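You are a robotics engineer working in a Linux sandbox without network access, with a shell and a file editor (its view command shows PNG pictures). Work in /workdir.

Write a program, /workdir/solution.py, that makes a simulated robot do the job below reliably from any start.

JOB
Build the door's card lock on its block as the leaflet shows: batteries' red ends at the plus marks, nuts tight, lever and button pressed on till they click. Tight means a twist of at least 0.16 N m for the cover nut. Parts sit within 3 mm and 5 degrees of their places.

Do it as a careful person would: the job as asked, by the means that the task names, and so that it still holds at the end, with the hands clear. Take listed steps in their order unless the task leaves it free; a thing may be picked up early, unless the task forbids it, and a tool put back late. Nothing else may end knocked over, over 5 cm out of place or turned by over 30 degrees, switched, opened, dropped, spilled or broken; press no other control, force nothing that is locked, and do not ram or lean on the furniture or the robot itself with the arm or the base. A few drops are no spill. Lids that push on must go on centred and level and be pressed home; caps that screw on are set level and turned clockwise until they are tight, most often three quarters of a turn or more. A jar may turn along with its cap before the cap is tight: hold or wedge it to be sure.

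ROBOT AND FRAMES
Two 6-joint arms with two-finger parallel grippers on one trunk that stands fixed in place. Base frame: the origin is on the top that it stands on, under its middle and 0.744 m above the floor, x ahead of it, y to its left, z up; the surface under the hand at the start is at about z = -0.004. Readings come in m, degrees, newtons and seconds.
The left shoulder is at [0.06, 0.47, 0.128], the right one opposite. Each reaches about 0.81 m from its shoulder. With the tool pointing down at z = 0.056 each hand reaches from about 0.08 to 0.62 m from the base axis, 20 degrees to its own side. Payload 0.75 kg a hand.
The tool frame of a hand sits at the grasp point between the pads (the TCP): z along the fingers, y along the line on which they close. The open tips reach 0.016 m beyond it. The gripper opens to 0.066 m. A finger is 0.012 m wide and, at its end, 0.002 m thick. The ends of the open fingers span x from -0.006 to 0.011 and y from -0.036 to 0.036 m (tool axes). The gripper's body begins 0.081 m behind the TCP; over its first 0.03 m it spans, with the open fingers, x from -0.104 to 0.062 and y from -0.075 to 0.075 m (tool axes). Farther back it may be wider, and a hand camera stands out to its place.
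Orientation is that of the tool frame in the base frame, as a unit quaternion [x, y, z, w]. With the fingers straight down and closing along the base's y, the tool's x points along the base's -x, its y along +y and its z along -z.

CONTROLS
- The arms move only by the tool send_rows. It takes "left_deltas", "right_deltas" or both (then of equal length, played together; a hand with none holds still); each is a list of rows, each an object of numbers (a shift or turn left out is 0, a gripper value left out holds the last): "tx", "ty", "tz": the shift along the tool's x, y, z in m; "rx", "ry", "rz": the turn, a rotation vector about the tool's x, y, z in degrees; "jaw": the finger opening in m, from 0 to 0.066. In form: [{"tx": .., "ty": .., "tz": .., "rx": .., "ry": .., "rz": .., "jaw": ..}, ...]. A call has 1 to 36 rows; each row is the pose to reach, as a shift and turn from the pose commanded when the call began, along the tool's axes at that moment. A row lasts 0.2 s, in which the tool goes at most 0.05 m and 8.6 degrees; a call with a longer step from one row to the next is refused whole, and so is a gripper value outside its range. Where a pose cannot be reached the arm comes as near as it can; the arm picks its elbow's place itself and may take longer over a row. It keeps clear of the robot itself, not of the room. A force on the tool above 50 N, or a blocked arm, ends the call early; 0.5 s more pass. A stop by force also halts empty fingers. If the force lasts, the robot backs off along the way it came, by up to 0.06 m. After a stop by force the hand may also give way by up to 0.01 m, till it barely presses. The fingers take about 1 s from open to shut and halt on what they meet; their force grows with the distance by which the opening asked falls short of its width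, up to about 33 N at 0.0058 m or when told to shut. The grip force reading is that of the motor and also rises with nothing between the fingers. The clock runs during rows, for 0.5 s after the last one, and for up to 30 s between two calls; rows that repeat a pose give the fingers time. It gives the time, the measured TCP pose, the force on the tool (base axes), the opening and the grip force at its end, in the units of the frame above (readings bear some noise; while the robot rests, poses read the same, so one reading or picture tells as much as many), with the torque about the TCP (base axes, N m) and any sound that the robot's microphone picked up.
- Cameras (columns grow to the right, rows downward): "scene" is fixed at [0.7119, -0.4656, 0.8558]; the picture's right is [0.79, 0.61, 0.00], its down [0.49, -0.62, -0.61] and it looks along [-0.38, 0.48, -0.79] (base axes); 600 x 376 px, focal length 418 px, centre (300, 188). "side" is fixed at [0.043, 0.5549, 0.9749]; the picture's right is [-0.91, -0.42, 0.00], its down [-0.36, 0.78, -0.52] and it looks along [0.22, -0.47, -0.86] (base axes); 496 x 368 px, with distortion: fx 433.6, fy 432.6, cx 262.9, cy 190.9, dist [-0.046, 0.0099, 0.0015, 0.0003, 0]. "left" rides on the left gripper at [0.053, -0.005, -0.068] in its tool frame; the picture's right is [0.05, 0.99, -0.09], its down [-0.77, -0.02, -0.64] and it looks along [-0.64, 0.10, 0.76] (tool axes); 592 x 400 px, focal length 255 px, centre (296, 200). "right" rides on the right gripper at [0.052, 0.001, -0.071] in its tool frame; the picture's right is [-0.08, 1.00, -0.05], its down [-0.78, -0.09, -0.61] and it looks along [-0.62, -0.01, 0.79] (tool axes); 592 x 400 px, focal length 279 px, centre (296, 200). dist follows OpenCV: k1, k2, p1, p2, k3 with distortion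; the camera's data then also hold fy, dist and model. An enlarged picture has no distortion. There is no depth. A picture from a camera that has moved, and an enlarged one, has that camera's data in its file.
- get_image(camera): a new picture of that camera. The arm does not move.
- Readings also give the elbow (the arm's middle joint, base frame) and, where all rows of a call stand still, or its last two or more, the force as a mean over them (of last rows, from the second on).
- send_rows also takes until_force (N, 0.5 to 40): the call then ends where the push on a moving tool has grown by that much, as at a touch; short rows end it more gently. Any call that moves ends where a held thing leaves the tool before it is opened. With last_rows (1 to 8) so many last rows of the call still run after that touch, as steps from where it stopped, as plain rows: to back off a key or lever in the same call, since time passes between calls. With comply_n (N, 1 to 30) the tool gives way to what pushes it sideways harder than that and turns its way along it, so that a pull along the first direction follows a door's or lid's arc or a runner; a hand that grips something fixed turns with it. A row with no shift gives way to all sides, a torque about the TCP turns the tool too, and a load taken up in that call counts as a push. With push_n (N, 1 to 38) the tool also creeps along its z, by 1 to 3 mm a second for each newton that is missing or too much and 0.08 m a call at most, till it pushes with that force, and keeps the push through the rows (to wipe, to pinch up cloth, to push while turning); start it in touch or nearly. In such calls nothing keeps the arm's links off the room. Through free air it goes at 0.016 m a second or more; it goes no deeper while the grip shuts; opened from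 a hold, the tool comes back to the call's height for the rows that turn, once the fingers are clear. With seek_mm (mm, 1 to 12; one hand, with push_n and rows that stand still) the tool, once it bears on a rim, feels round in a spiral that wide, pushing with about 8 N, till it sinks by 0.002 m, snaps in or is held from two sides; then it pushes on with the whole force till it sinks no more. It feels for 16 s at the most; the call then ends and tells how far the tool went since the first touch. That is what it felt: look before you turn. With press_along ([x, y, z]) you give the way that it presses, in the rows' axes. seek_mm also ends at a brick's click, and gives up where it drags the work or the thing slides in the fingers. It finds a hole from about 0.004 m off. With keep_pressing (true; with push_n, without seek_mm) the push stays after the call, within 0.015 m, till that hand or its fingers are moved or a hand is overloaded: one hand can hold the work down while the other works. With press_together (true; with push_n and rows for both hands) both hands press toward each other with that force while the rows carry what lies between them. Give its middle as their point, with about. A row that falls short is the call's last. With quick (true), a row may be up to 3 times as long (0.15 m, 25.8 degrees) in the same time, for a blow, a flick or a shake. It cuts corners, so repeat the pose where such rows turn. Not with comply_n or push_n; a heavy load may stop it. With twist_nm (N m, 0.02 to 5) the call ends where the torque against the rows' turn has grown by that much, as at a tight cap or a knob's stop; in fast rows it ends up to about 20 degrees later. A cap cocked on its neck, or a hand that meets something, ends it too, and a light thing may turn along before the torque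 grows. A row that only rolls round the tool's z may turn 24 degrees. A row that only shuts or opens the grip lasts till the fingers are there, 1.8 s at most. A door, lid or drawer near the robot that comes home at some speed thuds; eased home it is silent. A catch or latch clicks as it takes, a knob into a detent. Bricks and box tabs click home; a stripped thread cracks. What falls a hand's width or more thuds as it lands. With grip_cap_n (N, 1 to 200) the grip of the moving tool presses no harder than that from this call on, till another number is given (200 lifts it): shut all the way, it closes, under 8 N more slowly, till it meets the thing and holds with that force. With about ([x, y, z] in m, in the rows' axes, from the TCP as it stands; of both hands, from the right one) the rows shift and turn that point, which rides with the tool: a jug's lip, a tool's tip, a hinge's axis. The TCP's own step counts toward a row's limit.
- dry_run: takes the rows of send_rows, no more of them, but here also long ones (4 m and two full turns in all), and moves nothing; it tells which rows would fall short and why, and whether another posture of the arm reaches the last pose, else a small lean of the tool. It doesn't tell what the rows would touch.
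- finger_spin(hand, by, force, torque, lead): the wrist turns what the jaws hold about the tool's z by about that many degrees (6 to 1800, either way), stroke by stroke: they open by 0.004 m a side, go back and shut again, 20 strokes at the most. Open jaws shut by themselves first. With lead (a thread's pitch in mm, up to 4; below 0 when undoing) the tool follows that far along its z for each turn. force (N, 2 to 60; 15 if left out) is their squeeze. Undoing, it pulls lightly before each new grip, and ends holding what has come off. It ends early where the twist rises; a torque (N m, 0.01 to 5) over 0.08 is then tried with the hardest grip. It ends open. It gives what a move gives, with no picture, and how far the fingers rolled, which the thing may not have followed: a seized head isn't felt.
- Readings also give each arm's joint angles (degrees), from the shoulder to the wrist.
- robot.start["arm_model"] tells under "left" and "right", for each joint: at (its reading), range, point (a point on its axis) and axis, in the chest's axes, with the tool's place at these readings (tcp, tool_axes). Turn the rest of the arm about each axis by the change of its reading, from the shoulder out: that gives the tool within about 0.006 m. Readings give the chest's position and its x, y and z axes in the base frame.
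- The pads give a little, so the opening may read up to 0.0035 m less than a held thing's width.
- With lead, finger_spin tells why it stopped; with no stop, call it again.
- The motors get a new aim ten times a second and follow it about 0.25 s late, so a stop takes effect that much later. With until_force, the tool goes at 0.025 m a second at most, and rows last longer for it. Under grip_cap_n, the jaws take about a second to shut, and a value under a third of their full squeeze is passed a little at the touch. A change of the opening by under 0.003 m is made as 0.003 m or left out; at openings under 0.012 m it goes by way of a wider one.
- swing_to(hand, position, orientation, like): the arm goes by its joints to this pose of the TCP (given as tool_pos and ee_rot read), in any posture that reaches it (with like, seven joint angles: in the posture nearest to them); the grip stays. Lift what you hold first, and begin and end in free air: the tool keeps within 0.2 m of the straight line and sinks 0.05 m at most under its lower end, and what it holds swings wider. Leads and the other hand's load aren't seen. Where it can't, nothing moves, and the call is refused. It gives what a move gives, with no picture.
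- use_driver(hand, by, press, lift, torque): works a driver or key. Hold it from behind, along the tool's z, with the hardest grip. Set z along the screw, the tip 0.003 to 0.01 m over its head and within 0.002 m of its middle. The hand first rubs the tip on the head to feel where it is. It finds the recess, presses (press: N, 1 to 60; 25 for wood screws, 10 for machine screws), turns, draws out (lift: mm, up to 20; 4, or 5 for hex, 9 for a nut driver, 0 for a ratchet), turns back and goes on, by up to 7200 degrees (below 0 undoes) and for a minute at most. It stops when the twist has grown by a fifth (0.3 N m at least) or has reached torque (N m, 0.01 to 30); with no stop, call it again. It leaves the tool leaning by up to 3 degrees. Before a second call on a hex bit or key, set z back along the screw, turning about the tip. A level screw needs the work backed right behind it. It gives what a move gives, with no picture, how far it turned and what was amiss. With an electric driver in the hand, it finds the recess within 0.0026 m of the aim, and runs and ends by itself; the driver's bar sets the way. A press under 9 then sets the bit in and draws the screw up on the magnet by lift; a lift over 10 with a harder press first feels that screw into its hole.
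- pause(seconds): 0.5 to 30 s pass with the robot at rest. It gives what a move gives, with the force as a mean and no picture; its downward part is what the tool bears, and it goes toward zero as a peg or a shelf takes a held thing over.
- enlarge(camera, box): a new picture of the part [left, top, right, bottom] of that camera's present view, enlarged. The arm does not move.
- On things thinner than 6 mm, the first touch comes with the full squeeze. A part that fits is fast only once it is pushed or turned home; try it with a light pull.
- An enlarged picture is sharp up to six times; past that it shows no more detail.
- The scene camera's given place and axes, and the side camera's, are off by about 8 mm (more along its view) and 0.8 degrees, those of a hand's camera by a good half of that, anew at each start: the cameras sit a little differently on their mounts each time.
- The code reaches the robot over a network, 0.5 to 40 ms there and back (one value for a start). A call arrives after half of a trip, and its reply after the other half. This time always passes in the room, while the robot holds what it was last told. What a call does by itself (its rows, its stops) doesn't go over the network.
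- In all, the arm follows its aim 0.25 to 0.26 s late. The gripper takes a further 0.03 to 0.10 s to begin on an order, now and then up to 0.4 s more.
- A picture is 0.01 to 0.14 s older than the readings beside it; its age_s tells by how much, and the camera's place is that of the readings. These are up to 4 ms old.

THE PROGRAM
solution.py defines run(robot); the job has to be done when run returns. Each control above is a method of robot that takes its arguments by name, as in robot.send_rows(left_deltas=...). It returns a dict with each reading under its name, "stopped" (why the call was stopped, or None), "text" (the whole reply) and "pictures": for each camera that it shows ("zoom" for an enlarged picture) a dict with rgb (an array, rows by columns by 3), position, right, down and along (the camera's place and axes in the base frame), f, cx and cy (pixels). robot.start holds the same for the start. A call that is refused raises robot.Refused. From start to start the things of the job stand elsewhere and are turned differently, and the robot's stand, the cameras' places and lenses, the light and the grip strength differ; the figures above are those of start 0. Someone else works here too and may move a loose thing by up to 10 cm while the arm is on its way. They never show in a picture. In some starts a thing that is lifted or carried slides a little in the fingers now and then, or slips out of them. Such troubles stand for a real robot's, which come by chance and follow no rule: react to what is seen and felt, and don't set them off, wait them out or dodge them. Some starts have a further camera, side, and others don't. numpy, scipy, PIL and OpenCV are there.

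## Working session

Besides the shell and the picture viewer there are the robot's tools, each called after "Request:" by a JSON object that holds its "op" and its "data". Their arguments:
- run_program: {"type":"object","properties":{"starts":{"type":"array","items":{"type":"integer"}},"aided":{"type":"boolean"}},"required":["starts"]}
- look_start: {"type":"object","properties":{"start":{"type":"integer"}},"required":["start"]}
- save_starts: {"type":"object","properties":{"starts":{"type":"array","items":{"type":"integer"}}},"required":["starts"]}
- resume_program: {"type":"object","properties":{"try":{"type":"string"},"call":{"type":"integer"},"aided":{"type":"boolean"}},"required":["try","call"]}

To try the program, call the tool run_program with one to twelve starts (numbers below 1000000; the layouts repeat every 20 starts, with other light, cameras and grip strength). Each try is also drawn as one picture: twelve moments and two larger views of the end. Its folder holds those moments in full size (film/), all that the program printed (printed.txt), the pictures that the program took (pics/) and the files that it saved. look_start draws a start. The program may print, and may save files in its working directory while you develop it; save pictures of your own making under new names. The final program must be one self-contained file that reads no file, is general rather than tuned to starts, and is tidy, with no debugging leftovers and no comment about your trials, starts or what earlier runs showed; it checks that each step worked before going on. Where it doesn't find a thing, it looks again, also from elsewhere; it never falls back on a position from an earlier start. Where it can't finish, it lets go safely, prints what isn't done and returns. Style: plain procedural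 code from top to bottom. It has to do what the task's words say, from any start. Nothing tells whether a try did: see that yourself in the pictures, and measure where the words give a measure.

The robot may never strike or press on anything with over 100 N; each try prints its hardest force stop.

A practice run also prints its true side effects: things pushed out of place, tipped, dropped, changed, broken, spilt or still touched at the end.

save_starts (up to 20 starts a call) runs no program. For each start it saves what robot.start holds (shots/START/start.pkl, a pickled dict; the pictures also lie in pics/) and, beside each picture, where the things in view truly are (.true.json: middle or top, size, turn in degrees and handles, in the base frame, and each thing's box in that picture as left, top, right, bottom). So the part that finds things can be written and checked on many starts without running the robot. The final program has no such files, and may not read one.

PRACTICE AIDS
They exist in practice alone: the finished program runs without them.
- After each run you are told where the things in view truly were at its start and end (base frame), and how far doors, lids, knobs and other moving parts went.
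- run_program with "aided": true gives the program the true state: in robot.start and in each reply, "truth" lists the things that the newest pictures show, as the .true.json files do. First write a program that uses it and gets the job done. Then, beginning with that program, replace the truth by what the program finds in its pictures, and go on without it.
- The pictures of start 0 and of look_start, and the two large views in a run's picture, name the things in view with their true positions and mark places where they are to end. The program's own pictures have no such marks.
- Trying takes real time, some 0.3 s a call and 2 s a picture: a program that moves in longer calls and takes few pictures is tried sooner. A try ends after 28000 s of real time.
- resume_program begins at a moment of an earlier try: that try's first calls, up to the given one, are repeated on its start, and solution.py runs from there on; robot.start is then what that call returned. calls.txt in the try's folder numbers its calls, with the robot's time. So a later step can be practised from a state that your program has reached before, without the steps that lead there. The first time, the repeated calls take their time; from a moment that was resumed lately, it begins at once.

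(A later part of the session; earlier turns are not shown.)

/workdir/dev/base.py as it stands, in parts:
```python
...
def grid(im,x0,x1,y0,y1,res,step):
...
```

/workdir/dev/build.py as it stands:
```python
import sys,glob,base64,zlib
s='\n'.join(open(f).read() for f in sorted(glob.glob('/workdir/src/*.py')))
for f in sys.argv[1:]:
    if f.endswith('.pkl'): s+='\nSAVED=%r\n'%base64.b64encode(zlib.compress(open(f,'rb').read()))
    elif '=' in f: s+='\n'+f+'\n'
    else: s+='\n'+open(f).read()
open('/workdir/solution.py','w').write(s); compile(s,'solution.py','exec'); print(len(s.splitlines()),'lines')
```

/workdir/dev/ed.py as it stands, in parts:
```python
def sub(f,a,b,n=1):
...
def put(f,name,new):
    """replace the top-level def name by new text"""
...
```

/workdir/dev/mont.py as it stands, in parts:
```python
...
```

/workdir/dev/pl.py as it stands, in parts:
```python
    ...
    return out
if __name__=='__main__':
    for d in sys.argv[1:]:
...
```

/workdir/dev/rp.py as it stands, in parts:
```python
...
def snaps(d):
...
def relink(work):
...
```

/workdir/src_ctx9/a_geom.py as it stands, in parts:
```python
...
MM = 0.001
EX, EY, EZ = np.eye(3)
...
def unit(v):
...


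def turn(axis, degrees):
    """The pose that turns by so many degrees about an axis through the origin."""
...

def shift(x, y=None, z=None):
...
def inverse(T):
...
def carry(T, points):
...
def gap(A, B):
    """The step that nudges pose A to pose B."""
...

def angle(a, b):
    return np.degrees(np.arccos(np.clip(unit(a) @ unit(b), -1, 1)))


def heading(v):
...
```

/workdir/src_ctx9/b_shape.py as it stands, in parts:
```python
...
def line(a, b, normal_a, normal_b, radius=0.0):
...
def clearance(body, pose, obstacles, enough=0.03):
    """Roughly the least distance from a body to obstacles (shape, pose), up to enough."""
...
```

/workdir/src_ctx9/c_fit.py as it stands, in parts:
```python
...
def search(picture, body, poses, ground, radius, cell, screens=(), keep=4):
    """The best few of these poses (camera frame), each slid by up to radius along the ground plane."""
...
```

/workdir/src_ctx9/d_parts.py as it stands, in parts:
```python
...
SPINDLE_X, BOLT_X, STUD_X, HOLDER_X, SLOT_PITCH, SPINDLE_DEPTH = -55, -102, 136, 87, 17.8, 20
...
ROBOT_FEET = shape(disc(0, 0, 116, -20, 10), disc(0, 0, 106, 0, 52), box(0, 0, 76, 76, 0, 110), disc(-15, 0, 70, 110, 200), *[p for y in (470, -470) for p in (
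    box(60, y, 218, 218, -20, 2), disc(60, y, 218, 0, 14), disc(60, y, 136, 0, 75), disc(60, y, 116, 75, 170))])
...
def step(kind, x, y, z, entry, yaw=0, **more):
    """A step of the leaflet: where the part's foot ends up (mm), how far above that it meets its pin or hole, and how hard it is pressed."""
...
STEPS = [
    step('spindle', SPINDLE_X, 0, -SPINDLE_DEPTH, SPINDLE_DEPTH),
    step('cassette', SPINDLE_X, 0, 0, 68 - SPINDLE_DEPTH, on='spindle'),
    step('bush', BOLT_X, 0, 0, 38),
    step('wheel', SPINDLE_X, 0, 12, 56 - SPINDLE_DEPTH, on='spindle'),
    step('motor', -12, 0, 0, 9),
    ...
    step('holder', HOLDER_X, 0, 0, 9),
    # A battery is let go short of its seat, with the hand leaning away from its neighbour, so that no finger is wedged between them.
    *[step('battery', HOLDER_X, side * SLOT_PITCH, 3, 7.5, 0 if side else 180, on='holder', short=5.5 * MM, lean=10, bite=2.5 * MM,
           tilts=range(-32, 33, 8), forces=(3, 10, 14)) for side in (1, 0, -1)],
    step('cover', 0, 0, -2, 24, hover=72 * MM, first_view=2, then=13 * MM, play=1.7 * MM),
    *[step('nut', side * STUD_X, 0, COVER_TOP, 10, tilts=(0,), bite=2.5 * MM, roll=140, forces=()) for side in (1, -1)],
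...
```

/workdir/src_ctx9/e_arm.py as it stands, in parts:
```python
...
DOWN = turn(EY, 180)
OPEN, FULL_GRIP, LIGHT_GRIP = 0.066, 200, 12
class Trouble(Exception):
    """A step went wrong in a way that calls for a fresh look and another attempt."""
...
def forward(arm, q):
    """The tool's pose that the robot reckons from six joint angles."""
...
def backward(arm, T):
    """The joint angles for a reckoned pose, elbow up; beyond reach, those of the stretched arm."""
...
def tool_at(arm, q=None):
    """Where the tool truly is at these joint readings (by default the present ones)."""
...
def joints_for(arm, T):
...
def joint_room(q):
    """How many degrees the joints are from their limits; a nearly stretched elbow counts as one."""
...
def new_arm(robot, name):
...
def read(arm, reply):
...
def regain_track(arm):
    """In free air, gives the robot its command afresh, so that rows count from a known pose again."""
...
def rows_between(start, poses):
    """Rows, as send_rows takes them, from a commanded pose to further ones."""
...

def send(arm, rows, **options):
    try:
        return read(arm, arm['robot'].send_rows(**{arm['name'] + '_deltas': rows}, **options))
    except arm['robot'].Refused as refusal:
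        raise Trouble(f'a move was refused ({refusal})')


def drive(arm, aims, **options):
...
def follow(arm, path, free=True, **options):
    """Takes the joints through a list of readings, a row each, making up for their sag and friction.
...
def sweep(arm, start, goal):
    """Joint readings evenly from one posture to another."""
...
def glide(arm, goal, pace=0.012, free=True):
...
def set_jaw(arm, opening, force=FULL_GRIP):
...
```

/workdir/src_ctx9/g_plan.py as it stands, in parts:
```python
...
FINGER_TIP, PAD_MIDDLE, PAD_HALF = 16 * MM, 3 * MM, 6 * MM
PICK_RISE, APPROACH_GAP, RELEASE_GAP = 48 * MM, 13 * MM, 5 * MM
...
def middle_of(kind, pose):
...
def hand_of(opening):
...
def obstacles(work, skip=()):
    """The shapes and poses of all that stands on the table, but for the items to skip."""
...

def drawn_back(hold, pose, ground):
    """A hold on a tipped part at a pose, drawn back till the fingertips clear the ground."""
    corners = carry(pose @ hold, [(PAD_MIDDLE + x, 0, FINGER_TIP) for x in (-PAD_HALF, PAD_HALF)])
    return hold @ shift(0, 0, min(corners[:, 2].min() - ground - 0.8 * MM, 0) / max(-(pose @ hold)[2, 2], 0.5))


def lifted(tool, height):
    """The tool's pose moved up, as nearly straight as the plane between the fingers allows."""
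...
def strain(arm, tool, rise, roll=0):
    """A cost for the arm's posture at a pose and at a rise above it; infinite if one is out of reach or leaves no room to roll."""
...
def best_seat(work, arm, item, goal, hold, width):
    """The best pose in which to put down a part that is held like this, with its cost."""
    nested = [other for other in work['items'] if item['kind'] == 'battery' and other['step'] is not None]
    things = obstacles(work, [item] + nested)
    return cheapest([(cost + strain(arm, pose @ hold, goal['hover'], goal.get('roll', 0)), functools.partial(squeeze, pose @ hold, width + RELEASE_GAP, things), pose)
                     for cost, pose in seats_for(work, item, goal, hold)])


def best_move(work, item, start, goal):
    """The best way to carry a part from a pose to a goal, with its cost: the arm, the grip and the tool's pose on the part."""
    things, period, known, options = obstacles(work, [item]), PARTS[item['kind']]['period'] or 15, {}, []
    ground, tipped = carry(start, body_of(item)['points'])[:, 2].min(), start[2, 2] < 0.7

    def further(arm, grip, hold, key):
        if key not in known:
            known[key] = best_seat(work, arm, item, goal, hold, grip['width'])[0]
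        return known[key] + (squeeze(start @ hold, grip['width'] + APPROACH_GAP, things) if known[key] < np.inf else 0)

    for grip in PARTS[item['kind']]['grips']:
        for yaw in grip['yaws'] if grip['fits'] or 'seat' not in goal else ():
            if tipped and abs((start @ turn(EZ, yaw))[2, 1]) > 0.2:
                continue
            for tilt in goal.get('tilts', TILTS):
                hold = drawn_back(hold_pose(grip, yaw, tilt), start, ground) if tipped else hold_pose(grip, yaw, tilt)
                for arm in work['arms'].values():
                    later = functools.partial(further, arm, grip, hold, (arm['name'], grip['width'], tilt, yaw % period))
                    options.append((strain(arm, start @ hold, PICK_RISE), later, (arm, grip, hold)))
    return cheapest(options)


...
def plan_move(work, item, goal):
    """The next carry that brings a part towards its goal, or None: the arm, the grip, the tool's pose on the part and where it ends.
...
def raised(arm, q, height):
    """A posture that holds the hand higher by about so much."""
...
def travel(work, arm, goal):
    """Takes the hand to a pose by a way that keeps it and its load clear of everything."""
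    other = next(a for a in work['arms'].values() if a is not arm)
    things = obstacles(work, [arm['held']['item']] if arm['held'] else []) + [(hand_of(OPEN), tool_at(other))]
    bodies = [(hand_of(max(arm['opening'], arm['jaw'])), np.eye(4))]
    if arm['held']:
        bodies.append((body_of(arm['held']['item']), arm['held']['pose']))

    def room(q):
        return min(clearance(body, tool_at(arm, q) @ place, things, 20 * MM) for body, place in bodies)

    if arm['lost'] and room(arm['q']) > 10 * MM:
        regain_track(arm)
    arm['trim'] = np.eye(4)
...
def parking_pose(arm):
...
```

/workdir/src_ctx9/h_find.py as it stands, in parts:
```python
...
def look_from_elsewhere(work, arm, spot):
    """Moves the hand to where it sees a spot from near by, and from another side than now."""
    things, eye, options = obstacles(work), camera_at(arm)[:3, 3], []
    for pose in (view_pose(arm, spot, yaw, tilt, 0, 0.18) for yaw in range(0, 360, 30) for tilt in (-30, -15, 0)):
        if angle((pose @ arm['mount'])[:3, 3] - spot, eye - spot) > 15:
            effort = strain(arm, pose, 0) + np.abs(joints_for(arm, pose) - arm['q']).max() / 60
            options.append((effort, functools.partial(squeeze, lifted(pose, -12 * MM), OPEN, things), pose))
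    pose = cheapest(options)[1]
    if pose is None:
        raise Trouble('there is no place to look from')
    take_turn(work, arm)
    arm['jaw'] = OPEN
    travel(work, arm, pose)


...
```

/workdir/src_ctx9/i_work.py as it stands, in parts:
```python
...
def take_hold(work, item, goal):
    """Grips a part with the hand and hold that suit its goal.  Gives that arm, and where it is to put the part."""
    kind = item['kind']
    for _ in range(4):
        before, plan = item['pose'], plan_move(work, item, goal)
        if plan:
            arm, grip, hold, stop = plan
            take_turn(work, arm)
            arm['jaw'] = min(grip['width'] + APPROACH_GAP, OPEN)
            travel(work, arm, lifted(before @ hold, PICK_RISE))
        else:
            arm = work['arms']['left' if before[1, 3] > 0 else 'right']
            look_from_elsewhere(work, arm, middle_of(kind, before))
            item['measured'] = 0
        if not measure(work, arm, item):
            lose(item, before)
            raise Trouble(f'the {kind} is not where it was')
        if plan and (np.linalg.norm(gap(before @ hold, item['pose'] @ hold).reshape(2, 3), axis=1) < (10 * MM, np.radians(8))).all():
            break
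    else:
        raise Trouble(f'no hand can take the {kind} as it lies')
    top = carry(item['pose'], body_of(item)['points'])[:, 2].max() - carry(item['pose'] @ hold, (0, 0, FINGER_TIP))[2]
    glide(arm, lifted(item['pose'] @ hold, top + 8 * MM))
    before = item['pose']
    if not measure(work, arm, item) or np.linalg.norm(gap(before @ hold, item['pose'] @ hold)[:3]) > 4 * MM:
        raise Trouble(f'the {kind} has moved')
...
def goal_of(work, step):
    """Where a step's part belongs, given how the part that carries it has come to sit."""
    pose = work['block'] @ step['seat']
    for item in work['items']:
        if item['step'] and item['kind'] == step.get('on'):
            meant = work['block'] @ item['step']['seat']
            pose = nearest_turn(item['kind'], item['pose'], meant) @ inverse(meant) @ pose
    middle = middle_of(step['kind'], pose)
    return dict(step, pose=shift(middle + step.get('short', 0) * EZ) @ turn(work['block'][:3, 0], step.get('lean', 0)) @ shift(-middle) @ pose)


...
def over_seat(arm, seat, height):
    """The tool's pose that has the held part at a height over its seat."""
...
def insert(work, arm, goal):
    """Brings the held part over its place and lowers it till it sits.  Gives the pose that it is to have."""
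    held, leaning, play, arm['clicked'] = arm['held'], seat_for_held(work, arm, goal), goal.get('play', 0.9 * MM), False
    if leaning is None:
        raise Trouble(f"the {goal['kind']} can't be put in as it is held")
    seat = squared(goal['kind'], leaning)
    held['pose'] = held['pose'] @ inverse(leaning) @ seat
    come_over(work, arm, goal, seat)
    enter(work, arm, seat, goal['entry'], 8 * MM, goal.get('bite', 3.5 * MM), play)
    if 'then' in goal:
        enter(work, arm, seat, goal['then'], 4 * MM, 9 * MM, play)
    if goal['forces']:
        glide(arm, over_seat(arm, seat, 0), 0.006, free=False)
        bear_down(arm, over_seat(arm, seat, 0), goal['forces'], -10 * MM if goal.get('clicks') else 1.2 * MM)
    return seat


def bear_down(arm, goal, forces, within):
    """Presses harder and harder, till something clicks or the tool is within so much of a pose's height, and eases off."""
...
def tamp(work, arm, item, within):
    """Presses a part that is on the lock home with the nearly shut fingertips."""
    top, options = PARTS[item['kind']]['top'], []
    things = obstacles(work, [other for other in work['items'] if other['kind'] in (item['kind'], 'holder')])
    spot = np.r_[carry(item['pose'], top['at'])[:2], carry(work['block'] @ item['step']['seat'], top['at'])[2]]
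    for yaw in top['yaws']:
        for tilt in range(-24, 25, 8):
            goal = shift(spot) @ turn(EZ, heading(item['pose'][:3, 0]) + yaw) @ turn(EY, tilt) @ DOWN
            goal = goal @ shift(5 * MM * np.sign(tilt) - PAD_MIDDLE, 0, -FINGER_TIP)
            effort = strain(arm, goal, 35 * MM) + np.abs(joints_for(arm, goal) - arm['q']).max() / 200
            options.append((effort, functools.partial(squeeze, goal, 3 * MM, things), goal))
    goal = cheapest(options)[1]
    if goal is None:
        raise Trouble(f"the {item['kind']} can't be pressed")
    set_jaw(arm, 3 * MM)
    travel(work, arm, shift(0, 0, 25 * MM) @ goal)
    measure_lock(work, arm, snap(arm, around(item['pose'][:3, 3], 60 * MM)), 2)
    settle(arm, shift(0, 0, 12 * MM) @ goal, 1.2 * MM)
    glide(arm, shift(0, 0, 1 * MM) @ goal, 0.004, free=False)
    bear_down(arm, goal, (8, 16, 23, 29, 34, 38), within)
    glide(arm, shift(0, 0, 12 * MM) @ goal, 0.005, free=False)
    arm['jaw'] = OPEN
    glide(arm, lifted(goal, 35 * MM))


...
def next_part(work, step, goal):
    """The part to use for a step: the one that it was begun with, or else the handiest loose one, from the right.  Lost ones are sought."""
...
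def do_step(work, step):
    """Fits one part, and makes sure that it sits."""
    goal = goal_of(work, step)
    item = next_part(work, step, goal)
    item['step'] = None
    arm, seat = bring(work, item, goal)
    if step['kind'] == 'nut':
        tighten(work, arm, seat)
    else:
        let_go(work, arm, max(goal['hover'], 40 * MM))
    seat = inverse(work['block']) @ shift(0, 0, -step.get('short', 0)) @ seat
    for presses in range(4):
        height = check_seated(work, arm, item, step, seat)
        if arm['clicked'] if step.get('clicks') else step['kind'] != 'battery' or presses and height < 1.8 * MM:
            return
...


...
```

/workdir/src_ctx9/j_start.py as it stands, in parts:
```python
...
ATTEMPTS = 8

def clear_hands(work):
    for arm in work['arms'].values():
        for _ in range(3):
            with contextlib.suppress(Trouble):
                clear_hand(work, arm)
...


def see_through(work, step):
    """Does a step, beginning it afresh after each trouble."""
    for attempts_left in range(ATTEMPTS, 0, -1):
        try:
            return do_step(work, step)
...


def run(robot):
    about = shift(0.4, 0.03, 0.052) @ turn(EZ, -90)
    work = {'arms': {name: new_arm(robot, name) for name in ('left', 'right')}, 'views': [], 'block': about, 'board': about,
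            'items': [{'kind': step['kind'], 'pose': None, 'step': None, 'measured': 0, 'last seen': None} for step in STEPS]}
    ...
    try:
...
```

```bash
cd /workdir && grep -n "out of reach" runs/038_start87/log.txt | cut -c1-250; grep -h "joint [56] at\|stretched" runs/038_*/log.txt | cut -c1-200; cat > dev/t1.py <<'E'
exec(open('/workdir/dev/rp.py').read())
for f,n in (('runs/038_start87/state_321_9.pkl',9),('runs/038_start96/state_280_8.pkl',8)):
    work=relink(pickle.load(open(f,'rb'))); step=STEPS[n]; goal=goal_of(work,step); item=next_part(work,step,goal)
    arm,grip,hold,stop=plan_move(work,item,goal); arm['jaw']=grip['width']+APPROACH_GAP
    g=lifted(item['pose']@hold,PICK_RISE); print(arm['q'].round(),joints_for(arm,g).round(),g[:3,3],arm['opening'])
    other=next(a for a in work['arms'].values() if a is not arm)
    things=obstacles(work)+[(hand_of(OPEN),tool_at(other))]; hand=hand_of(max(arm['opening'],arm['jaw'])); arm['trim']=np.eye(4)
    start,end=arm['q'],joints_for(arm,g)
    for first,last in ((0,0),(0.06,0.06),(0.12,0.12),(0.2,0.2)):
        stops=[start]+[raised(arm,q,h) for q,h in ((start,first),(end,last)) if h]+[end]
        path=[q for a,b in zip(stops,stops[1:]) for q in sweep(arm,a,b)]
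        C=np.array([[clearance(hand,tool_at(arm,q),[t],0.02) for t in things] for q in path]); i,j=np.unravel_index(C.argmin(),C.shape)
        print(first,last,'%.1f'%(C.min()*1000),'thing',j,i,len(path),tool_at(arm,path[i])[:3,3],'ends',C[0].min(),C[-1].min())
E
python3 dev/t1.py
```

```text
165:[207 384s]    reply send_rows {} None left hand out of reach, approached as far as the arm can: row 5 (row 5: the arm would meet the robot's body; short by 0.003 m and 0.0 degrees)
[254 527s]    reply send_rows {} None left hand out of reach, approached as far as the arm can: row 18 (row 18: joint 6 at its end (1 is at the shoulder); short by 0.012 m and 5.0 degrees)
[263 570s]    reply send_rows {} None left hand out of reach, approached as far as the arm can: row 28 (row 28: joint 5 at its end (1 is at the shoulder); short by 0.016 m and 5.0 degrees)
[729 1378s]    reply send_rows {} None right hand out of reach, approached as far as the arm can: row 5 (row 5: the arm is stretched; short by 0.006 m and 1.0 degrees)
[ 50.  34.  60.   2.  86. -36.] [ 86.  11. 108.   3.  52.  -0.] [ 0.08 -0.05  0.06] 0.0655
0 0 -4.5 thing 5 12 14 [ 0.09 -0.05  0.06] ends 0.02 -0.0025557336177144466
0.06 0.06 -2.6 thing 5 22 23 [ 0.08 -0.05  0.06] ends 0.02 -0.0025557336177144466
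0.12 0.12 -2.6 thing 5 25 26 [ 0.08 -0.05  0.06] ends 0.02 -0.0025557336177144466
0.2 0.2 -3.4 thing 5 28 31 [ 0.09 -0.05  0.08] ends 0.02 -0.0025557336177144466
[ 47.  32.  63.   2.  82. -43.] [14. 50. 45. 23. 95. 56.] [ 0.55 -0.27  0.06] 0.0659
0 0 -28.6 thing 3 12 24 [ 0.5  -0.19  0.09] ends 0.02 -0.0011565618077673465
0.06 0.06 -15.1 thing 3 19 33 [ 0.5  -0.21  0.14] ends 0.02 -0.0011565618077673465
0.12 0.12 -5.8 thing 3 34 37 [ 0.55 -0.27  0.08] ends 0.02 -0.0011565618077673465
0.2 0.2 -5.7 thing 3 39 42 [ 0.55 -0.27  0.08] ends 0.02 -0.0011565618077673465
```

```bash
cd /workdir && cat > dev/x9.py <<'E'
import pickle, time
def run(robot):
    rng=np.random.default_rng(int(abs(robot.start['left_tool_pos'][0])*1e7+abs(robot.start['left_force'][0])*1000))
    arms={n:new_arm(robot,n) for n in ('left','right')}; out=[]
    for arm in arms.values():
        follow(arm,sweep(arm,arm['q'],joints_for(arm,parking_pose(arm)))); regain_track(arm)
    t0=time.time()
    while len(out)<900 and time.time()-t0<420:
        arm=arms[rng.choice(['left','right'])]; trunk=rng.random()<0.3
        az=rng.uniform(-70,70) if trunk else -arm['side']*rng.uniform(-15,80)
        c=np.zeros(3) if trunk else arm['shoulder']*(1,1,0); d=turn(EZ,az)[:3,0]; z=rng.uniform(0.01,0.11)
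        R=turn(EZ,rng.uniform(0,360))@turn(EY,rng.choice([0,0,1,1,1])*rng.uniform(-56,56))@DOWN
        A=shift(c+d*0.3+z*EZ)@R; B=shift(c+d*0.04+z*EZ)@R
        qa=joints_for(arm,A)
        if joint_room(qa)<3: continue
        qs=np.linspace(arm['command'],qa,4)[1:]
        try: r=robot.dry_run(**{arm['name']+'_deltas':rows_between(forward(arm,arm['command']),[forward(arm,q) for q in qs]+[B])}); txt=r['text']
        except robot.Refused as e: txt='REFUSED '+str(e)
        out.append((arm['name'],trunk,A,B,txt))
    pickle.dump(out,open('dry.pkl','wb')); print(len(out)); print(out[0][-1][:500]); print(out[1][-1][:500])
E
python3 dev/build.py dev/x9.py
```

```text
2074 lines
```

Request:
{"op": "run_program", "data": {"starts": [0,1]}}

```text
start 0: the program ran to its end; ended at 12 s after 904 calls; force stops 0; side effects: none; picture: runs/039_start0/film.png
truly, at the start (base frame, m): square spindle middle [0.427, 0.303, 0.041], turned -14.0 degrees; spring cassette middle [0.4, 0.454, 0.008], turned -47.0 degrees; clutch wheel middle [0.473, 0.341, 0.013], turned -128.0 degrees; bolt bush middle [0.455, 0.377, 0.013], turned 87.0 degrees; lock motor middle [0.33, 0.246, 0.017], turned -178.0 degrees; reader circuit middle [0.218, 0.402, 0.015], turned -77.0 degrees; battery holder middle [0.241, -0.255, 0.014], turned -178.0 degrees; lock battery middle [0.501, -0.234, 0.013], turned 60.0 degrees; lock battery middle [0.326, -0.142, 0.013], turned 176.0 degrees; lock battery middle [0.205, -0.038, 0.013], turned -137.0 degrees; lock cover middle [0.277, 0.041, 0.028], turned 98.0 degrees; cover nut middle [0.321, -0.198, 0.015], turned -21.0 degrees; cover nut middle [0.331, -0.375, 0.006], turned 45.0 degrees; bolt button middle [0.386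, -0.377, 0.007], turned 86.0 degrees; lock lever middle [0.172, 0.268, 0.016], turned -60.0 degrees; lock block middle [0.412, 0.048, 0.049], turned -87.0 degrees
truly, at the end (base frame, m): square spindle middle [0.427, 0.303, 0.041], turned -14.0 degrees; spring cassette middle [0.4, 0.454, 0.008], turned -47.0 degrees; clutch wheel middle [0.473, 0.341, 0.013], turned -128.0 degrees; bolt bush middle [0.455, 0.377, 0.013], turned 87.0 degrees; lock motor middle [0.33, 0.246, 0.017], turned -178.0 degrees; reader circuit middle [0.218, 0.402, 0.015], turned -77.0 degrees; battery holder middle [0.241, -0.255, 0.014], turned -178.0 degrees; lock battery middle [0.501, -0.234, 0.013], turned 60.0 degrees; lock battery middle [0.326, -0.142, 0.013], turned 176.0 degrees; lock battery middle [0.205, -0.038, 0.013], turned -137.0 degrees; lock cover middle [0.277, 0.041, 0.028], turned 98.0 degrees; cover nut middle [0.321, -0.198, 0.015], turned -21.0 degrees; cover nut middle [0.331, -0.375, 0.006], turned 45.0 degrees; bolt button middle [0.386, -0.377, 0.007], turned 86.0 degrees; lock lever middle [0.172, 0.268, 0.016], turned -60.0 degrees; lock block middle [0.412, 0.048, 0.049], turned -87.0 degrees
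900
right hand would fall short: row 4 (row 4: the arm would meet the robot's body; short by 0.225 m and 0.0 degrees; no clear posture reaches the last pose from here)
left hand would fall short: row 3, 4 (row 3: joint 6 at its end (1 is at the shoulder); short by 0.008 m and 23.0 degrees; no clear posture reaches the last pose from here)

start 1: the program ran to its end; ended at 11 s after 904 calls; force stops 0; side effects: none; picture: runs/039_start1/film.png
truly, at the start (base frame, m): square spindle middle [0.451, 0.321, 0.042], turned 107.0 degrees; spring cassette middle [0.513, 0.464, 0.012], turned 121.0 degrees; clutch wheel middle [0.294, 0.283, 0.014], turned -170.0 degrees; bolt bush middle [0.441, 0.482, 0.003], turned -70.0 degrees; lock motor middle [0.182, 0.155, 0.018], turned -21.0 degrees; reader circuit middle [0.312, 0.426, 0.016], turned 65.0 degrees; battery holder middle [0.465, -0.264, 0.015], turned 29.0 degrees; lock battery middle [0.424, -0.212, 0.015], turned -168.0 degrees; lock battery middle [0.378, -0.17, 0.015], turned 96.0 degrees; lock battery middle [0.19, -0.141, 0.015], turned 34.0 degrees; lock cover middle [0.26, 0.078, 0.029], turned 92.0 degrees; cover nut middle [0.284, -0.213, 0.016], turned 179.0 degrees; cover nut middle [0.314, -0.337, 0.005], turned -169.0 degrees; bolt button middle [0.379, -0.275, 0.019], turned -173.0 degrees; lock lever middle [0.226, 0.348, 0.026], turned 179.0 degrees; lock block middle [0.398, 0.081, 0.05], turned -91.0 degrees
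truly, at the end (base frame, m): square spindle middle [0.451, 0.321, 0.042], turned 107.0 degrees; spring cassette middle [0.513, 0.464, 0.012], turned 121.0 degrees; clutch wheel middle [0.294, 0.283, 0.014], turned -170.0 degrees; bolt bush middle [0.441, 0.482, 0.003], turned -70.0 degrees; lock motor middle [0.182, 0.155, 0.018], turned -21.0 degrees; reader circuit middle [0.312, 0.426, 0.016], turned 65.0 degrees; battery holder middle [0.465, -0.264, 0.015], turned 29.0 degrees; lock battery middle [0.424, -0.212, 0.015], turned -168.0 degrees; lock battery middle [0.378, -0.17, 0.015], turned 96.0 degrees; lock battery middle [0.19, -0.141, 0.015], turned 34.0 degrees; lock cover middle [0.26, 0.078, 0.029], turned 92.0 degrees; cover nut middle [0.284, -0.213, 0.016], turned 179.0 degrees; cover nut middle [0.314, -0.337, 0.005], turned -169.0 degrees; bolt button middle [0.379, -0.275, 0.019], turned -173.0 degrees; lock lever middle [0.226, 0.348, 0.026], turned 179.0 degrees; door lock work board middle [0.338, 0.082, 0.013], turned -91.0 degrees
900
left hand would fall short: row 4 (row 4: the arm would meet the robot's body; short by 0.134 m and 0.0 degrees; no clear posture reaches the last pose from here)
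right hand would fall short: row 3, 4 (row 3: joint 6 at its end (1 is at the shoulder); short by 0.006 m and 22.0 degrees; no clear posture reaches the last pose from here)
```

```bash
cd /workdir && cat > dev/t2.py <<'E'
exec(open('/workdir/dev/rp.py').read())
import collections
D=sum((pickle.load(open(f,'rb')) for f in glob.glob('runs/039_*/dry.pkl')),[])
work=pickle.load(open('runs/038_start87/state_321_9.pkl','rb')); arms=work['arms']
why=collections.Counter(); S=[]
for name,trunk,A,B,txt in D:
    m=re.search(r'\(row (\d): ([^;]*); short by ([\d.]+) m and ([\d.]+)',txt)
    why[(trunk,)+((m[1],m[2][:30]) if m else (txt[:60],))]+=1
    if m and m[1]=='4':
        P=shift(unit(A[:3,3]-B[:3,3])*float(m[3]))@B; S.append((name,trunk,P,m[2],float(m[3]),float(m[4]),backward(arms[name],P)))
if __name__=='__main__':
    for k,v in why.most_common(12): print(v,k)
    import matplotlib; matplotlib.use('Agg'); import matplotlib.pyplot as plt
    fig,ax=plt.subplots(2,3,figsize=(16,9))
    for t in (0,1):
        s=[x for x in S if x[1]==t and 'body' in x[3] and x[4]<0.255 and x[5]<1]
        c=[np.zeros(2) if t else arms[x[0]]['shoulder'][:2] for x in s]
        cl=np.array([clearance(hand_of(OPEN),x[2],[(ROBOT_FEET,np.eye(4))],0.2) for x in s])*1000
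        az=np.array([heading(x[2][:3,:3].T@np.r_[ci-x[2][:2,3],0]) for x,ci in zip(s,c)]); r=np.array([np.linalg.norm(ci-x[2][:2,3]) for x,ci in zip(s,c)])*1000
        tilt=np.array([angle(x[2][:3,2],-EZ) for x in s]); z=np.array([x[2][2,3] for x in s])*1000; q=np.array([x[6] for x in s])
        plt.colorbar(ax[t,0].scatter(az[tilt<1],r[tilt<1],c=z[tilt<1],s=14,cmap='jet')); ax[t,0].set_title('upright: r vs azimuth in tool, z')
        plt.colorbar(ax[t,1].scatter(az,cl,c=z,s=8,cmap='jet')); ax[t,1].set_title('my clearance vs az, z')
        plt.colorbar(ax[t,2].scatter(q[:,2],cl,c=q[:,4],s=8,cmap='jet')); ax[t,2].set_title('clearance vs q3, q5')
    for a in ax.flat: a.grid()
    plt.tight_layout(); plt.savefig('v/a.png',dpi=80)
E
rm -f v/a.png; python3 dev/t2.py
```

```text
1406 (False, '4', "the arm would meet the robot's")
256 (True, '4', "the arm would meet the robot's")
71 (False, '3', 'joint 6 at its end (1 is at th')
30 (True, '3', 'joint 6 at its end (1 is at th')
17 (True, '4', 'joint 6 at its end (1 is at th')
9 (True, 'every row is in reach')
3 (True, '3', "the arm would meet the robot's")
3 (False, '3', 'joint 4 at its end (1 is at th')
2 (False, '3', "the arm can't take that pose f")
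1 (True, '3', "the arm can't take that pose f")
1 (True, '4', 'joint 4 at its end (1 is at th')
1 (True, '3', 'joint 4 at its end (1 is at th')Traceback (most recent call last):
  File "/workdir/dev/t2.py", line 13, in <module>
    import matplotlib; matplotlib.use('Agg'); import matplotlib.pyplot as plt
    ^^^^^^^^^^^^^^^^^
ModuleNotFoundError: No module named 'matplotlib'
```

View /workdir/v/a.png

```text
The path /workdir/v/a.png does not exist. Please provide a valid path.
```

```bash
cd /workdir && cat > dev/plot.py <<'E'
def scatter(x,y,c,title,w=520,h=400):
    im=np.full((h,w,3),255,np.uint8); x,y,c=map(np.asarray,(x,y,c))
    f=lambda v:(v-v.min())/(np.ptp(v)+1e-9)
    col=cv2.applyColorMap((f(c)*255).astype(np.uint8)[:,None],cv2.COLORMAP_JET)[:,0]
    for k in np.linspace(0,1,7):
        u,v=int(40+k*(w-60)),int(h-20-k*(h-45)); cv2.line(im,(u,25),(u,h-20),(220,220,220)); cv2.line(im,(40,v),(w-20,v),(220,220,220))
        cv2.putText(im,'%.0f'%(x.min()+k*np.ptp(x)),(u-12,h-5),0,0.4,(0,0,0)); cv2.putText(im,'%.0f'%(y.min()+k*np.ptp(y)),(2,v+4),0,0.4,(0,0,0))
    for a,b,k in zip(f(x),f(y),col): cv2.circle(im,(int(40+a*(w-60)),int(h-20-b*(h-45))),2,k.tolist(),-1)
    cv2.putText(im,title+' %.0f..%.0f'%(c.min(),c.max()),(40,15),0,0.45,(0,0,0)); return im
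E
python3 - <<'E'
s=open('/workdir/dev/t2.py').read()
a=s.index("    import matplotlib"); b=s.index("    for t in (0,1)")
s=s[:a]+"    exec(open('/workdir/dev/plot.py').read()); rows=[]\n"+s[b:]
a=s.index("        plt.colorbar(ax[t,0]")
s=s[:a]+"""        rows.append(np.hstack([scatter(az[tilt<1],r[tilt<1],z[tilt<1],'upright r vs az, z'),scatter(az,cl,z,'clearance vs az, z'),scatter(q[:,2],cl,q[:,4],'clearance vs q3, q5')]))
    cv2.imwrite('v/a.png',np.vstack(rows))
"""
s=s.replace("    for k,v in why.most_common(12): print(v,k)\n","")
open('/workdir/dev/t2.py','w').write(s)
E
rm -f v/a.png; python3 dev/t2.py
```

```text
(no output)
```

View /workdir/v/a.png

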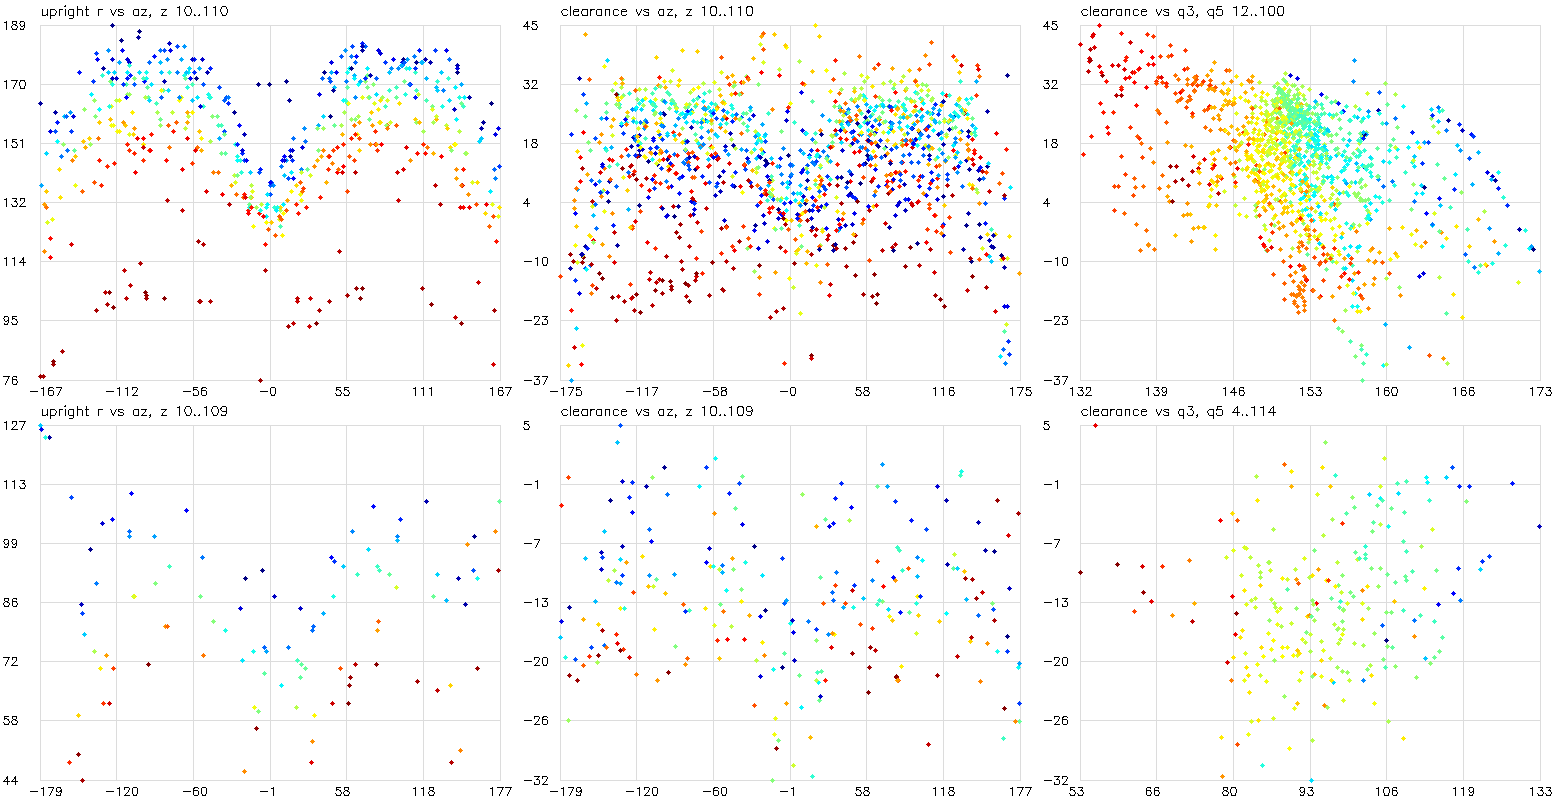

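```bash
cd /workdir && cat > dev/t3.py <<'E'
__name__='x'
exec(open('/workdir/dev/t2.py').read())
s=[x for x in S if not x[1] and 'body' in x[3] and x[4]<0.255 and x[5]<1 and x[2][2,3]<0.095]
P=np.array([shift(-arms[x[0]]['shoulder']*(1,1,0))@x[2] for x in s]); P[:,:3,3]*=1000
def pts(p):
    x0,x1,y,z=p[:4]
    return np.array([(a,b,z) for a in np.linspace(x0,x1,5) for b in np.linspace(-y,y,5)]+[(0,b,0) for b in (-p[6],0,p[6])])
def room(p):
    W=np.einsum('nij,kj->nki',P[:,:3,:3],pts(p))+P[:,None,:3,3]
    return (np.hypot(W[...,0],W[...,1])+p[5]*W[...,2]-p[4]).min(1)
r=least_squares(room,[-70,50,75,-90,130,0.3,30],loss='soft_l1',f_scale=3); print(r.x.round(2)); e=room(r.x); print(np.percentile(e,[0,1,5,25,50,75,95,99,100]).round(1))
for i in np.argsort(-e)[:8]: print('%.0f'%e[i],s[i][6].round(),P[i][:3,3].round())
for i in np.argsort(e)[:5]: print('%.0f'%e[i],s[i][6].round(),P[i][:3,3].round())
for f,c in (('038_start80',191),('038_start85',207),('038_start86',692)):
    sn=snaps('runs/'+f)[c]; arm=sn['work']['arms'][sn['arm']]
    for q in (arm['q'],arm['command']):
        P=np.array([shift(-arm['shoulder']*(1,1,0))@forward(arm,q)]); P[:,:3,3]*=1000; print(f,room(r.x).round(1),P[0,:3,3].round(),end=' | ')
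    print()
E
python3 dev/t3.py
```

```text
[-25.57  25.28  55.45 -65.55 148.49   0.35  37.03]
[-43.6 -29.8 -18.7  -5.3   0.2   4.5  13.9  63.3  94. ]
94 [ 25. -21. 159.  84.  17.  78.] [224. 168.  63.]
84 [ 46.  -9. 151.  19.  20. 145.] [ 168. -203.   12.]
78 [  37.   -9.  163. -134.   24.  -26.] [ 252. -120.   22.]
78 [  80.  -21.  163. -103.   13.  -62.] [ 88. 250.  46.]
76 [ 69. -16. 158.  51.  13. 112.] [ 62. 254.  26.]
76 [  24.  -19.  163. -105.   29.  -47.] [272. -17.  61.]
76 [ 46. -11. 151.  25.  22. 132.] [156. 208.  15.]
74 [   3.  -13.  166. -132.   27.  -27.] [268.  53.  39.]
-44 [ 15. -52. 161.  27.  69.  91.] [ 76. 108.  85.]
-39 [ 23. -42. 158.  33.  75.  66.] [ 43. 132.  92.]
-37 [  9. -52. 162.  30.  65.  94.] [ 92. 105.  81.]
-37 [ 75.   4. 144. -14.  71. 169.] [  74. -103.   14.]
-37 [ -35.  -24.  160.   45.   82. -142.] [131. -81.  94.]
038_start80 [-7.5] [157. -67.  52.] | 038_start80 [-8.2] [157. -67.  51.] | 
038_start85 [-17.] [147.  15.  72.] | 038_start85 [-28.1] [146.  16.  44.] | 
038_start86 [5.6] [174.  68.  51.] | 038_start86 [3.3] [174.  68.  46.] | 
```

```bash
cd /workdir && cat > dev/t3.py <<'E'
__name__='x'
exec(open('/workdir/dev/t2.py').read())
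s=[x for x in S if not x[1] and 'body' in x[3] and x[4]<0.255 and x[5]<1 and x[2][2,3]<0.085]
P=np.array([shift(-arms[x[0]]['shoulder']*(1,1,0))@x[2] for x in s]); P[:,:3,3]*=1000
def room(p):
    sl,a=p[0],p[1:].reshape(-1,4); pts=np.vstack([a[:,:3],a[:,:3]*(1,-1,1)])
    W=np.einsum('nij,kj->nki',P[:,:3,:3],pts)+P[:,None,:3,3]
    return (np.hypot(W[...,0],W[...,1])+sl/100*W[...,2]-np.tile(a[:,3],2)).min(1)
rng=np.random.default_rng(0)
for base in ([[0,70,-90,150],[0,0,-160,170],[-50,0,-110,150],[0,30,0,140]],[[30,60,-90,140],[-30,60,-90,140],[0,0,-180,170],[-70,0,-110,140],[0,30,0,140]]):
  best=None
  for k in range(12):
    r=least_squares(room,np.r_[30,np.ravel(base)+rng.normal(size=len(base)*4)*8],loss='soft_l1',f_scale=3,max_nfev=150)
    if best is None or r.cost<best.cost: best=r
  r=best; print(r.x[0].round(1),r.x[1:].reshape(-1,4).round().tolist()); e=room(r.x); print(np.percentile(e,[0,1,5,25,50,75,95,99,100]).round(1))
for i in np.argsort(-e)[:8]: print('%.0f'%e[i],s[i][6].round(),P[i][:3,3].round())
for i in np.argsort(e)[:5]: print('%.0f'%e[i],s[i][6].round(),P[i][:3,3].round())
E
python3 dev/t3.py
```

```text
29.9 [[-1.0, 85.0, -108.0, 132.0], [150.0, 32.0, -104.0, 48.0], [-182.0, -60.0, -94.0, 62.0], [1.0, 36.0, -26.0, 159.0]]
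[-31.7 -20.5 -11.7  -4.2   0.    4.1  11.5  20.6  26.3]
31.8 [[21.0, 55.0, -56.0, 145.0], [-8.0, 45.0, -67.0, 162.0], [156.0, -30.0, -99.0, 46.0], [-176.0, -59.0, -95.0, 66.0], [2.0, 34.0, -13.0, 153.0]]
[-40.5 -23.2 -13.   -4.5   0.2   3.9   9.8  17.8  23.9]
24 [-18. -21. 157.  46.  37.  85.] [226.  19.  44.]
21 [ 37.   1. 133.   6.  92.   6.] [100. 101.  81.]
21 [-11.   2. 133.   3.  92.   3.] [137. -17.  78.]
20 [ 58.  -4. 157. -69.  54. -34.] [220.  68.  30.]
20 [  1. -23. 157.  37.  36.  98.] [206. -75.  40.]
19 [ 24. -17. 155.   0.  42.  -1.] [155. -69.  11.]
19 [ 22.   6. 132.  -5.  92.  -5.] [138. -34.  69.]
19 [ -2.  -6. 158.  66.  45.  42.] [ 192. -121.   18.]
-40 [ 15. -52. 161.  27.  69.  91.] [ 76. 108.  85.]
-34 [  9. -52. 162.  30.  65.  94.] [ 92. 105.  81.]
-28 [ 75.   4. 144. -14.  71. 169.] [  74. -103.   14.]
-26 [-44. -47. 158.  23.  64.  98.] [139. -37.  83.]
-26 [  1.  15. 139.  -5.  79.  -3.] [113. -14.  12.]
```

```bash
cd /workdir && cat dev/ed.py && cat > /tmp/e.py <<'E'
exec(open('/workdir/dev/ed.py').read())
sub('d_parts',"""    # A battery is let go short of its seat, with the hand leaning away from its neighbour, so that no finger is wedged between them.
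    *[step('battery', HOLDER_X, side * SLOT_PITCH, 3, 7.5, 0 if side else 180, on='holder', short=5.5 * MM, lean=10, bite=2.5 * MM,
           tilts=range(-32, 33, 8), forces=(3, 10, 14)) for side in (1, 0, -1)],
""","""    # A battery is let go with the fingertips above the slot's walls, where they cannot wedge and lift the holder, and is then pressed home.
    *[step('battery', HOLDER_X, side * SLOT_PITCH, 3, 13, 0 if side else 180, on='holder', lowest=14.2 * MM, bite=2 * MM,
           tilts=range(-32, 33, 8), forces=(2,)) for side in (1, 0, -1)],
""")
sub('i_work',"""    middle = middle_of(step['kind'], pose)
    return dict(step, pose=shift(middle + step.get('short', 0) * EZ) @ turn(work['block'][:3, 0], step.get('lean', 0)) @ shift(-middle) @ pose)
""","""    return dict(step, pose=pose)
""")
sub('i_work',"""        glide(arm, over_seat(arm, seat, 0), 0.006, free=False)
        bear_down(arm, over_seat(arm, seat, 0), goal['forces'], -10 * MM if goal.get('clicks') else 1.2 * MM)
""","""        home = over_seat(arm, seat, max(work['block'][2, 3] + goal.get('lowest', -1) - tip_height(over_seat(arm, seat, 0)), 0))
        if gap(home, tool_at(arm))[2] > 0 or 'lowest' not in goal:
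            glide(arm, home, 0.006, free=False)
            bear_down(arm, home, goal['forces'], -10 * MM if goal.get('clicks') else 1.2 * MM)
""")
sub('i_work',"seat = inverse(work['block']) @ shift(0, 0, -step.get('short', 0)) @ seat","seat = inverse(work['block']) @ seat")
sub('g_plan',"""def drawn_back(hold, pose, ground):
    \"\"\"A hold on a tipped part at a pose, drawn back till the fingertips clear the ground.\"\"\"
    corners = carry(pose @ hold, [(PAD_MIDDLE + x, 0, FINGER_TIP) for x in (-PAD_HALF, PAD_HALF)])
    return hold @ shift(0, 0, min(corners[:, 2].min() - ground - 0.8 * MM, 0) / max(-(pose @ hold)[2, 2], 0.5))
""","""def tip_height(tool):
    return carry(tool, [(PAD_MIDDLE + x, 0, FINGER_TIP) for x in (-PAD_HALF, PAD_HALF)])[:, 2].min()


def drawn_back(hold, pose, ground):
    \"\"\"A hold on a tipped part at a pose, drawn back till the fingertips clear the ground.\"\"\"
    return hold @ shift(0, 0, min(tip_height(pose @ hold) - ground - 0.8 * MM, 0) / max(-(pose @ hold)[2, 2], 0.5))
""")
put('g_plan','squeeze','''def barred(arm, tool):
    """Whether the robot, asked by a dry run, would keep the hand from coming so near to its own shoulder."""
    q = joints_for(arm, shift(7 * MM * unit(arm['shoulder'] * (1, 1, 0) - tool[:3, 3])) @ tool)
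    if q[2] < 130:
        return False
    way = [*np.linspace(arm['command'], raised(arm, q, 0.12), 12)[1:], q]
    rows = rows_between(forward(arm, arm['command']), [forward(arm, stop) for stop in way])
    return f' {len(rows)} (' in arm['robot'].dry_run(**{arm['name'] + '_deltas': rows})['text']


def squeeze(arm, tool, opening, things):
    """A cost for how little room the hand has at a pose and on its way up; infinite if it would touch."""
    hand = hand_of(opening)
    if clearance(hand, tool, things, 1 * MM) < 0.2 * MM:
        return np.inf
    room = min(clearance(hand, lifted(tool, height), things, 7 * MM) for height in (6 * MM, 20 * MM, 45 * MM, 80 * MM))
    return np.inf if room < 0.5 * MM or barred(arm, tool) else (7 - room / MM) ** 2 / 8
''')
sub('g_plan',"functools.partial(squeeze, pose @ hold,","functools.partial(squeeze, arm, pose @ hold,")
sub('g_plan',"(squeeze(start @ hold,","(squeeze(arm, start @ hold,")
sub('h_find',"functools.partial(squeeze, lifted","functools.partial(squeeze, arm, lifted")
sub('i_work',"functools.partial(squeeze, goal,","functools.partial(squeeze, arm, goal,")
sub('g_plan',"""                for arm in work['arms'].values():
                    later = functools.partial(further, arm, grip, hold, (arm['name'], grip['width'], tilt, yaw % period))
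                    options.append((strain(arm, start @ hold, PICK_RISE), later, (arm, grip, hold)))
""","""                failures = sum(near(start @ hold, failed, 15 * MM, 20) for failed in work['failed holds'])
                for arm in work['arms'].values():
                    later = functools.partial(further, arm, grip, hold, (arm['name'], grip['width'], tilt, yaw % period))
                    options.append((strain(arm, start @ hold, PICK_RISE) + 4 * failures, later, (arm, grip, hold)))
""")
sub('a_geom','''def angle(a, b):''','''def near(A, B, distance, degrees):
    return np.linalg.norm(B[:3, 3] - A[:3, 3]) < distance and np.linalg.norm(gap(A, B)[3:]) < np.radians(degrees)


def angle(a, b):''')
sub('i_work',"if plan and (np.linalg.norm(gap(before @ hold, item['pose'] @ hold).reshape(2, 3), axis=1) < (10 * MM, np.radians(8))).all():","if plan and near(before @ hold, item['pose'] @ hold, 10 * MM, 8):")
sub('i_work',"""            arm['jaw'] = min(grip['width'] + APPROACH_GAP, OPEN)
""","""            arm['jaw'] = min(grip['width'] + APPROACH_GAP, OPEN)
            work['holds'].append(before @ hold)
""")
sub('g_plan',"""    bodies = [(hand_of(max(arm['opening'], arm['jaw'])), np.eye(4))]
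""","""    if not arm['held'] and arm['opening'] > arm['jaw'] + 4 * MM:
        set_jaw(arm, arm['jaw'])
    bodies = [(hand_of(max(arm['opening'], arm['jaw'])), np.eye(4))]
""")
sub('j_start','''    """Does a step, beginning it afresh after each trouble."""
    for attempts_left in range(ATTEMPTS, 0, -1):
''','''    """Does a step, beginning it afresh after each trouble, and then rather with another hold."""
    for attempts_left in range(ATTEMPTS, 0, -1):
        work['holds'] = []
''')
sub('j_start',"""            clear_hands(work)


def run""","""            work['failed holds'] += work['holds'][-1:]
            clear_hands(work)


def run""")
sub('j_start',"'views': [], 'block'","'views': [], 'failed holds': [], 'block'")
put('e_arm','send','''def send(arm, rows, **options):
    try:
        reply = read(arm, arm['robot'].send_rows(**{arm['name'] + '_deltas': rows}, **options))
    except arm['robot'].Refused as refusal:
        raise Trouble(f'a move was refused ({refusal})')
    return dict(reply, stopped='out of reach') if 'out of reach' in reply['text'] and not reply['stopped'] else reply
''')
E
python3 /tmp/e.py && grep -n "\bnear\b *=\|for near\|, near\b" src/*.py | cut -c1-120; grep -n "squeeze" src/*.py | cut -c1-100; cat dev/base.py | head -12
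```

```text
def sub(f,a,b,n=1):
    f='/workdir/src/'+f if '/' not in f else f
    s=open(f).read(); assert s.count(a)>=1,(f,a); open(f,'w').write(s.replace(a,b) if n==0 else s.replace(a,b,n))
def put(f,name,new):
    """replace the top-level def name by new text"""
    import re
    f='/workdir/src/'+f; s=open(f).read(); a=s.index('\ndef '+name+'(')+1
    m=re.search(r'\n\n\n(?=\S)',s[a:]); b=a+m.start() if m else len(s.rstrip('\n'))
    new=new.strip('\n')
    open(f,'w').write(s[:a]+new+s[b:] if new else s[:a-3]+s[b:])
src/g_plan.py:69:def squeeze(tool, opening, things):
src/g_plan.py:99:    return cheapest([(cost + strain(arm, pose @ hold, goal['hover'], goal.get('roll
src/g_plan.py:111:        return known[key] + (squeeze(start @ hold, grip['width'] + APPROACH_GAP, t
src/h_find.py:264:            options.append((effort, functools.partial(squeeze, lifted(pose, -12 * 
src/i_work.py:258:            options.append((effort, functools.partial(squeeze, goal, 3 * MM, thing
import sys, pickle, json, glob, time
sys.path.insert(0,'/workdir/dev')
for _f in sorted(glob.glob('/workdir/src/[a-y]_*.py')): exec(compile(open(_f).read(),_f,'exec'))
from mont import mont
np.set_printoptions(precision=2,suppress=True,linewidth=200)
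def campose(p): 
    R=np.stack([p['right'],p['down'],p['along']],1); u,_,v=np.linalg.svd(R); return frame(u@v,p['position'])
def overlay(pic, items, screens=(), scale=1.0, rot=True):
    im=cv2.cvtColor(pic['rgb'],cv2.COLOR_RGB2BGR); im=cv2.resize(im,None,fx=scale,fy=scale,interpolation=cv2.INTER_CUBIC)
    cols=[(255,0,255),(0,255,255),(255,255,0),(0,128,255),(0,255,0)]
    for k,(body,pose) in enumerate(items):
        P,A,_=seen_edges(body,pose,screens); P=carry(pose,P); at=(project(pic,P)+0.5)*scale-0.5Traceback (most recent call last):
  File "/tmp/e.py", line 2, in <module>
    sub('d_parts',"""    # A battery is let go short of its seat, with the hand leaning away from its neighbour, so that no finger is wedged between them.
    ~~~^^^^^^^^^^^^^^^^^^^^^^^^^^^^^^^^^^^^^^^^^^^^^^^^^^^^^^^^^^^^^^^^^^^^^^^^^^^^^^^^^^^^^^^^^^^^^^^^^^^^^^^^^^^^^^^^^^^^^^^^^^^^^^^^^^^^^^^^^^^^^^^^^^^
        *[step('battery', HOLDER_X, side * SLOT_PITCH, 3, 7.5, 0 if side else 180, on='holder', short=5.5 * MM, lean=10, bite=2.5 * MM,
        ^^^^^^^^^^^^^^^^^^^^^^^^^^^^^^^^^^^^^^^^^^^^^^^^^^^^^^^^^^^^^^^^^^^^^^^^^^^^^^^^^^^^^^^^^^^^^^^^^^^^^^^^^^^^^^^^^^^^^^^^^^^^^^^
    ...<3 lines>...
               tilts=range(-32, 33, 8), forces=(2,)) for side in (1, 0, -1)],
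               ^^^^^^^^^^^^^^^^^^^^^^^^^^^^^^^^^^^^^^^^^^^^^^^^^^^^^^^^^^^^^^
    """)
    ^^^^
  File "<string>", line 3, in sub
FileNotFoundError: [Errno 2] No such file or directory: '/workdir/src/d_parts'
```

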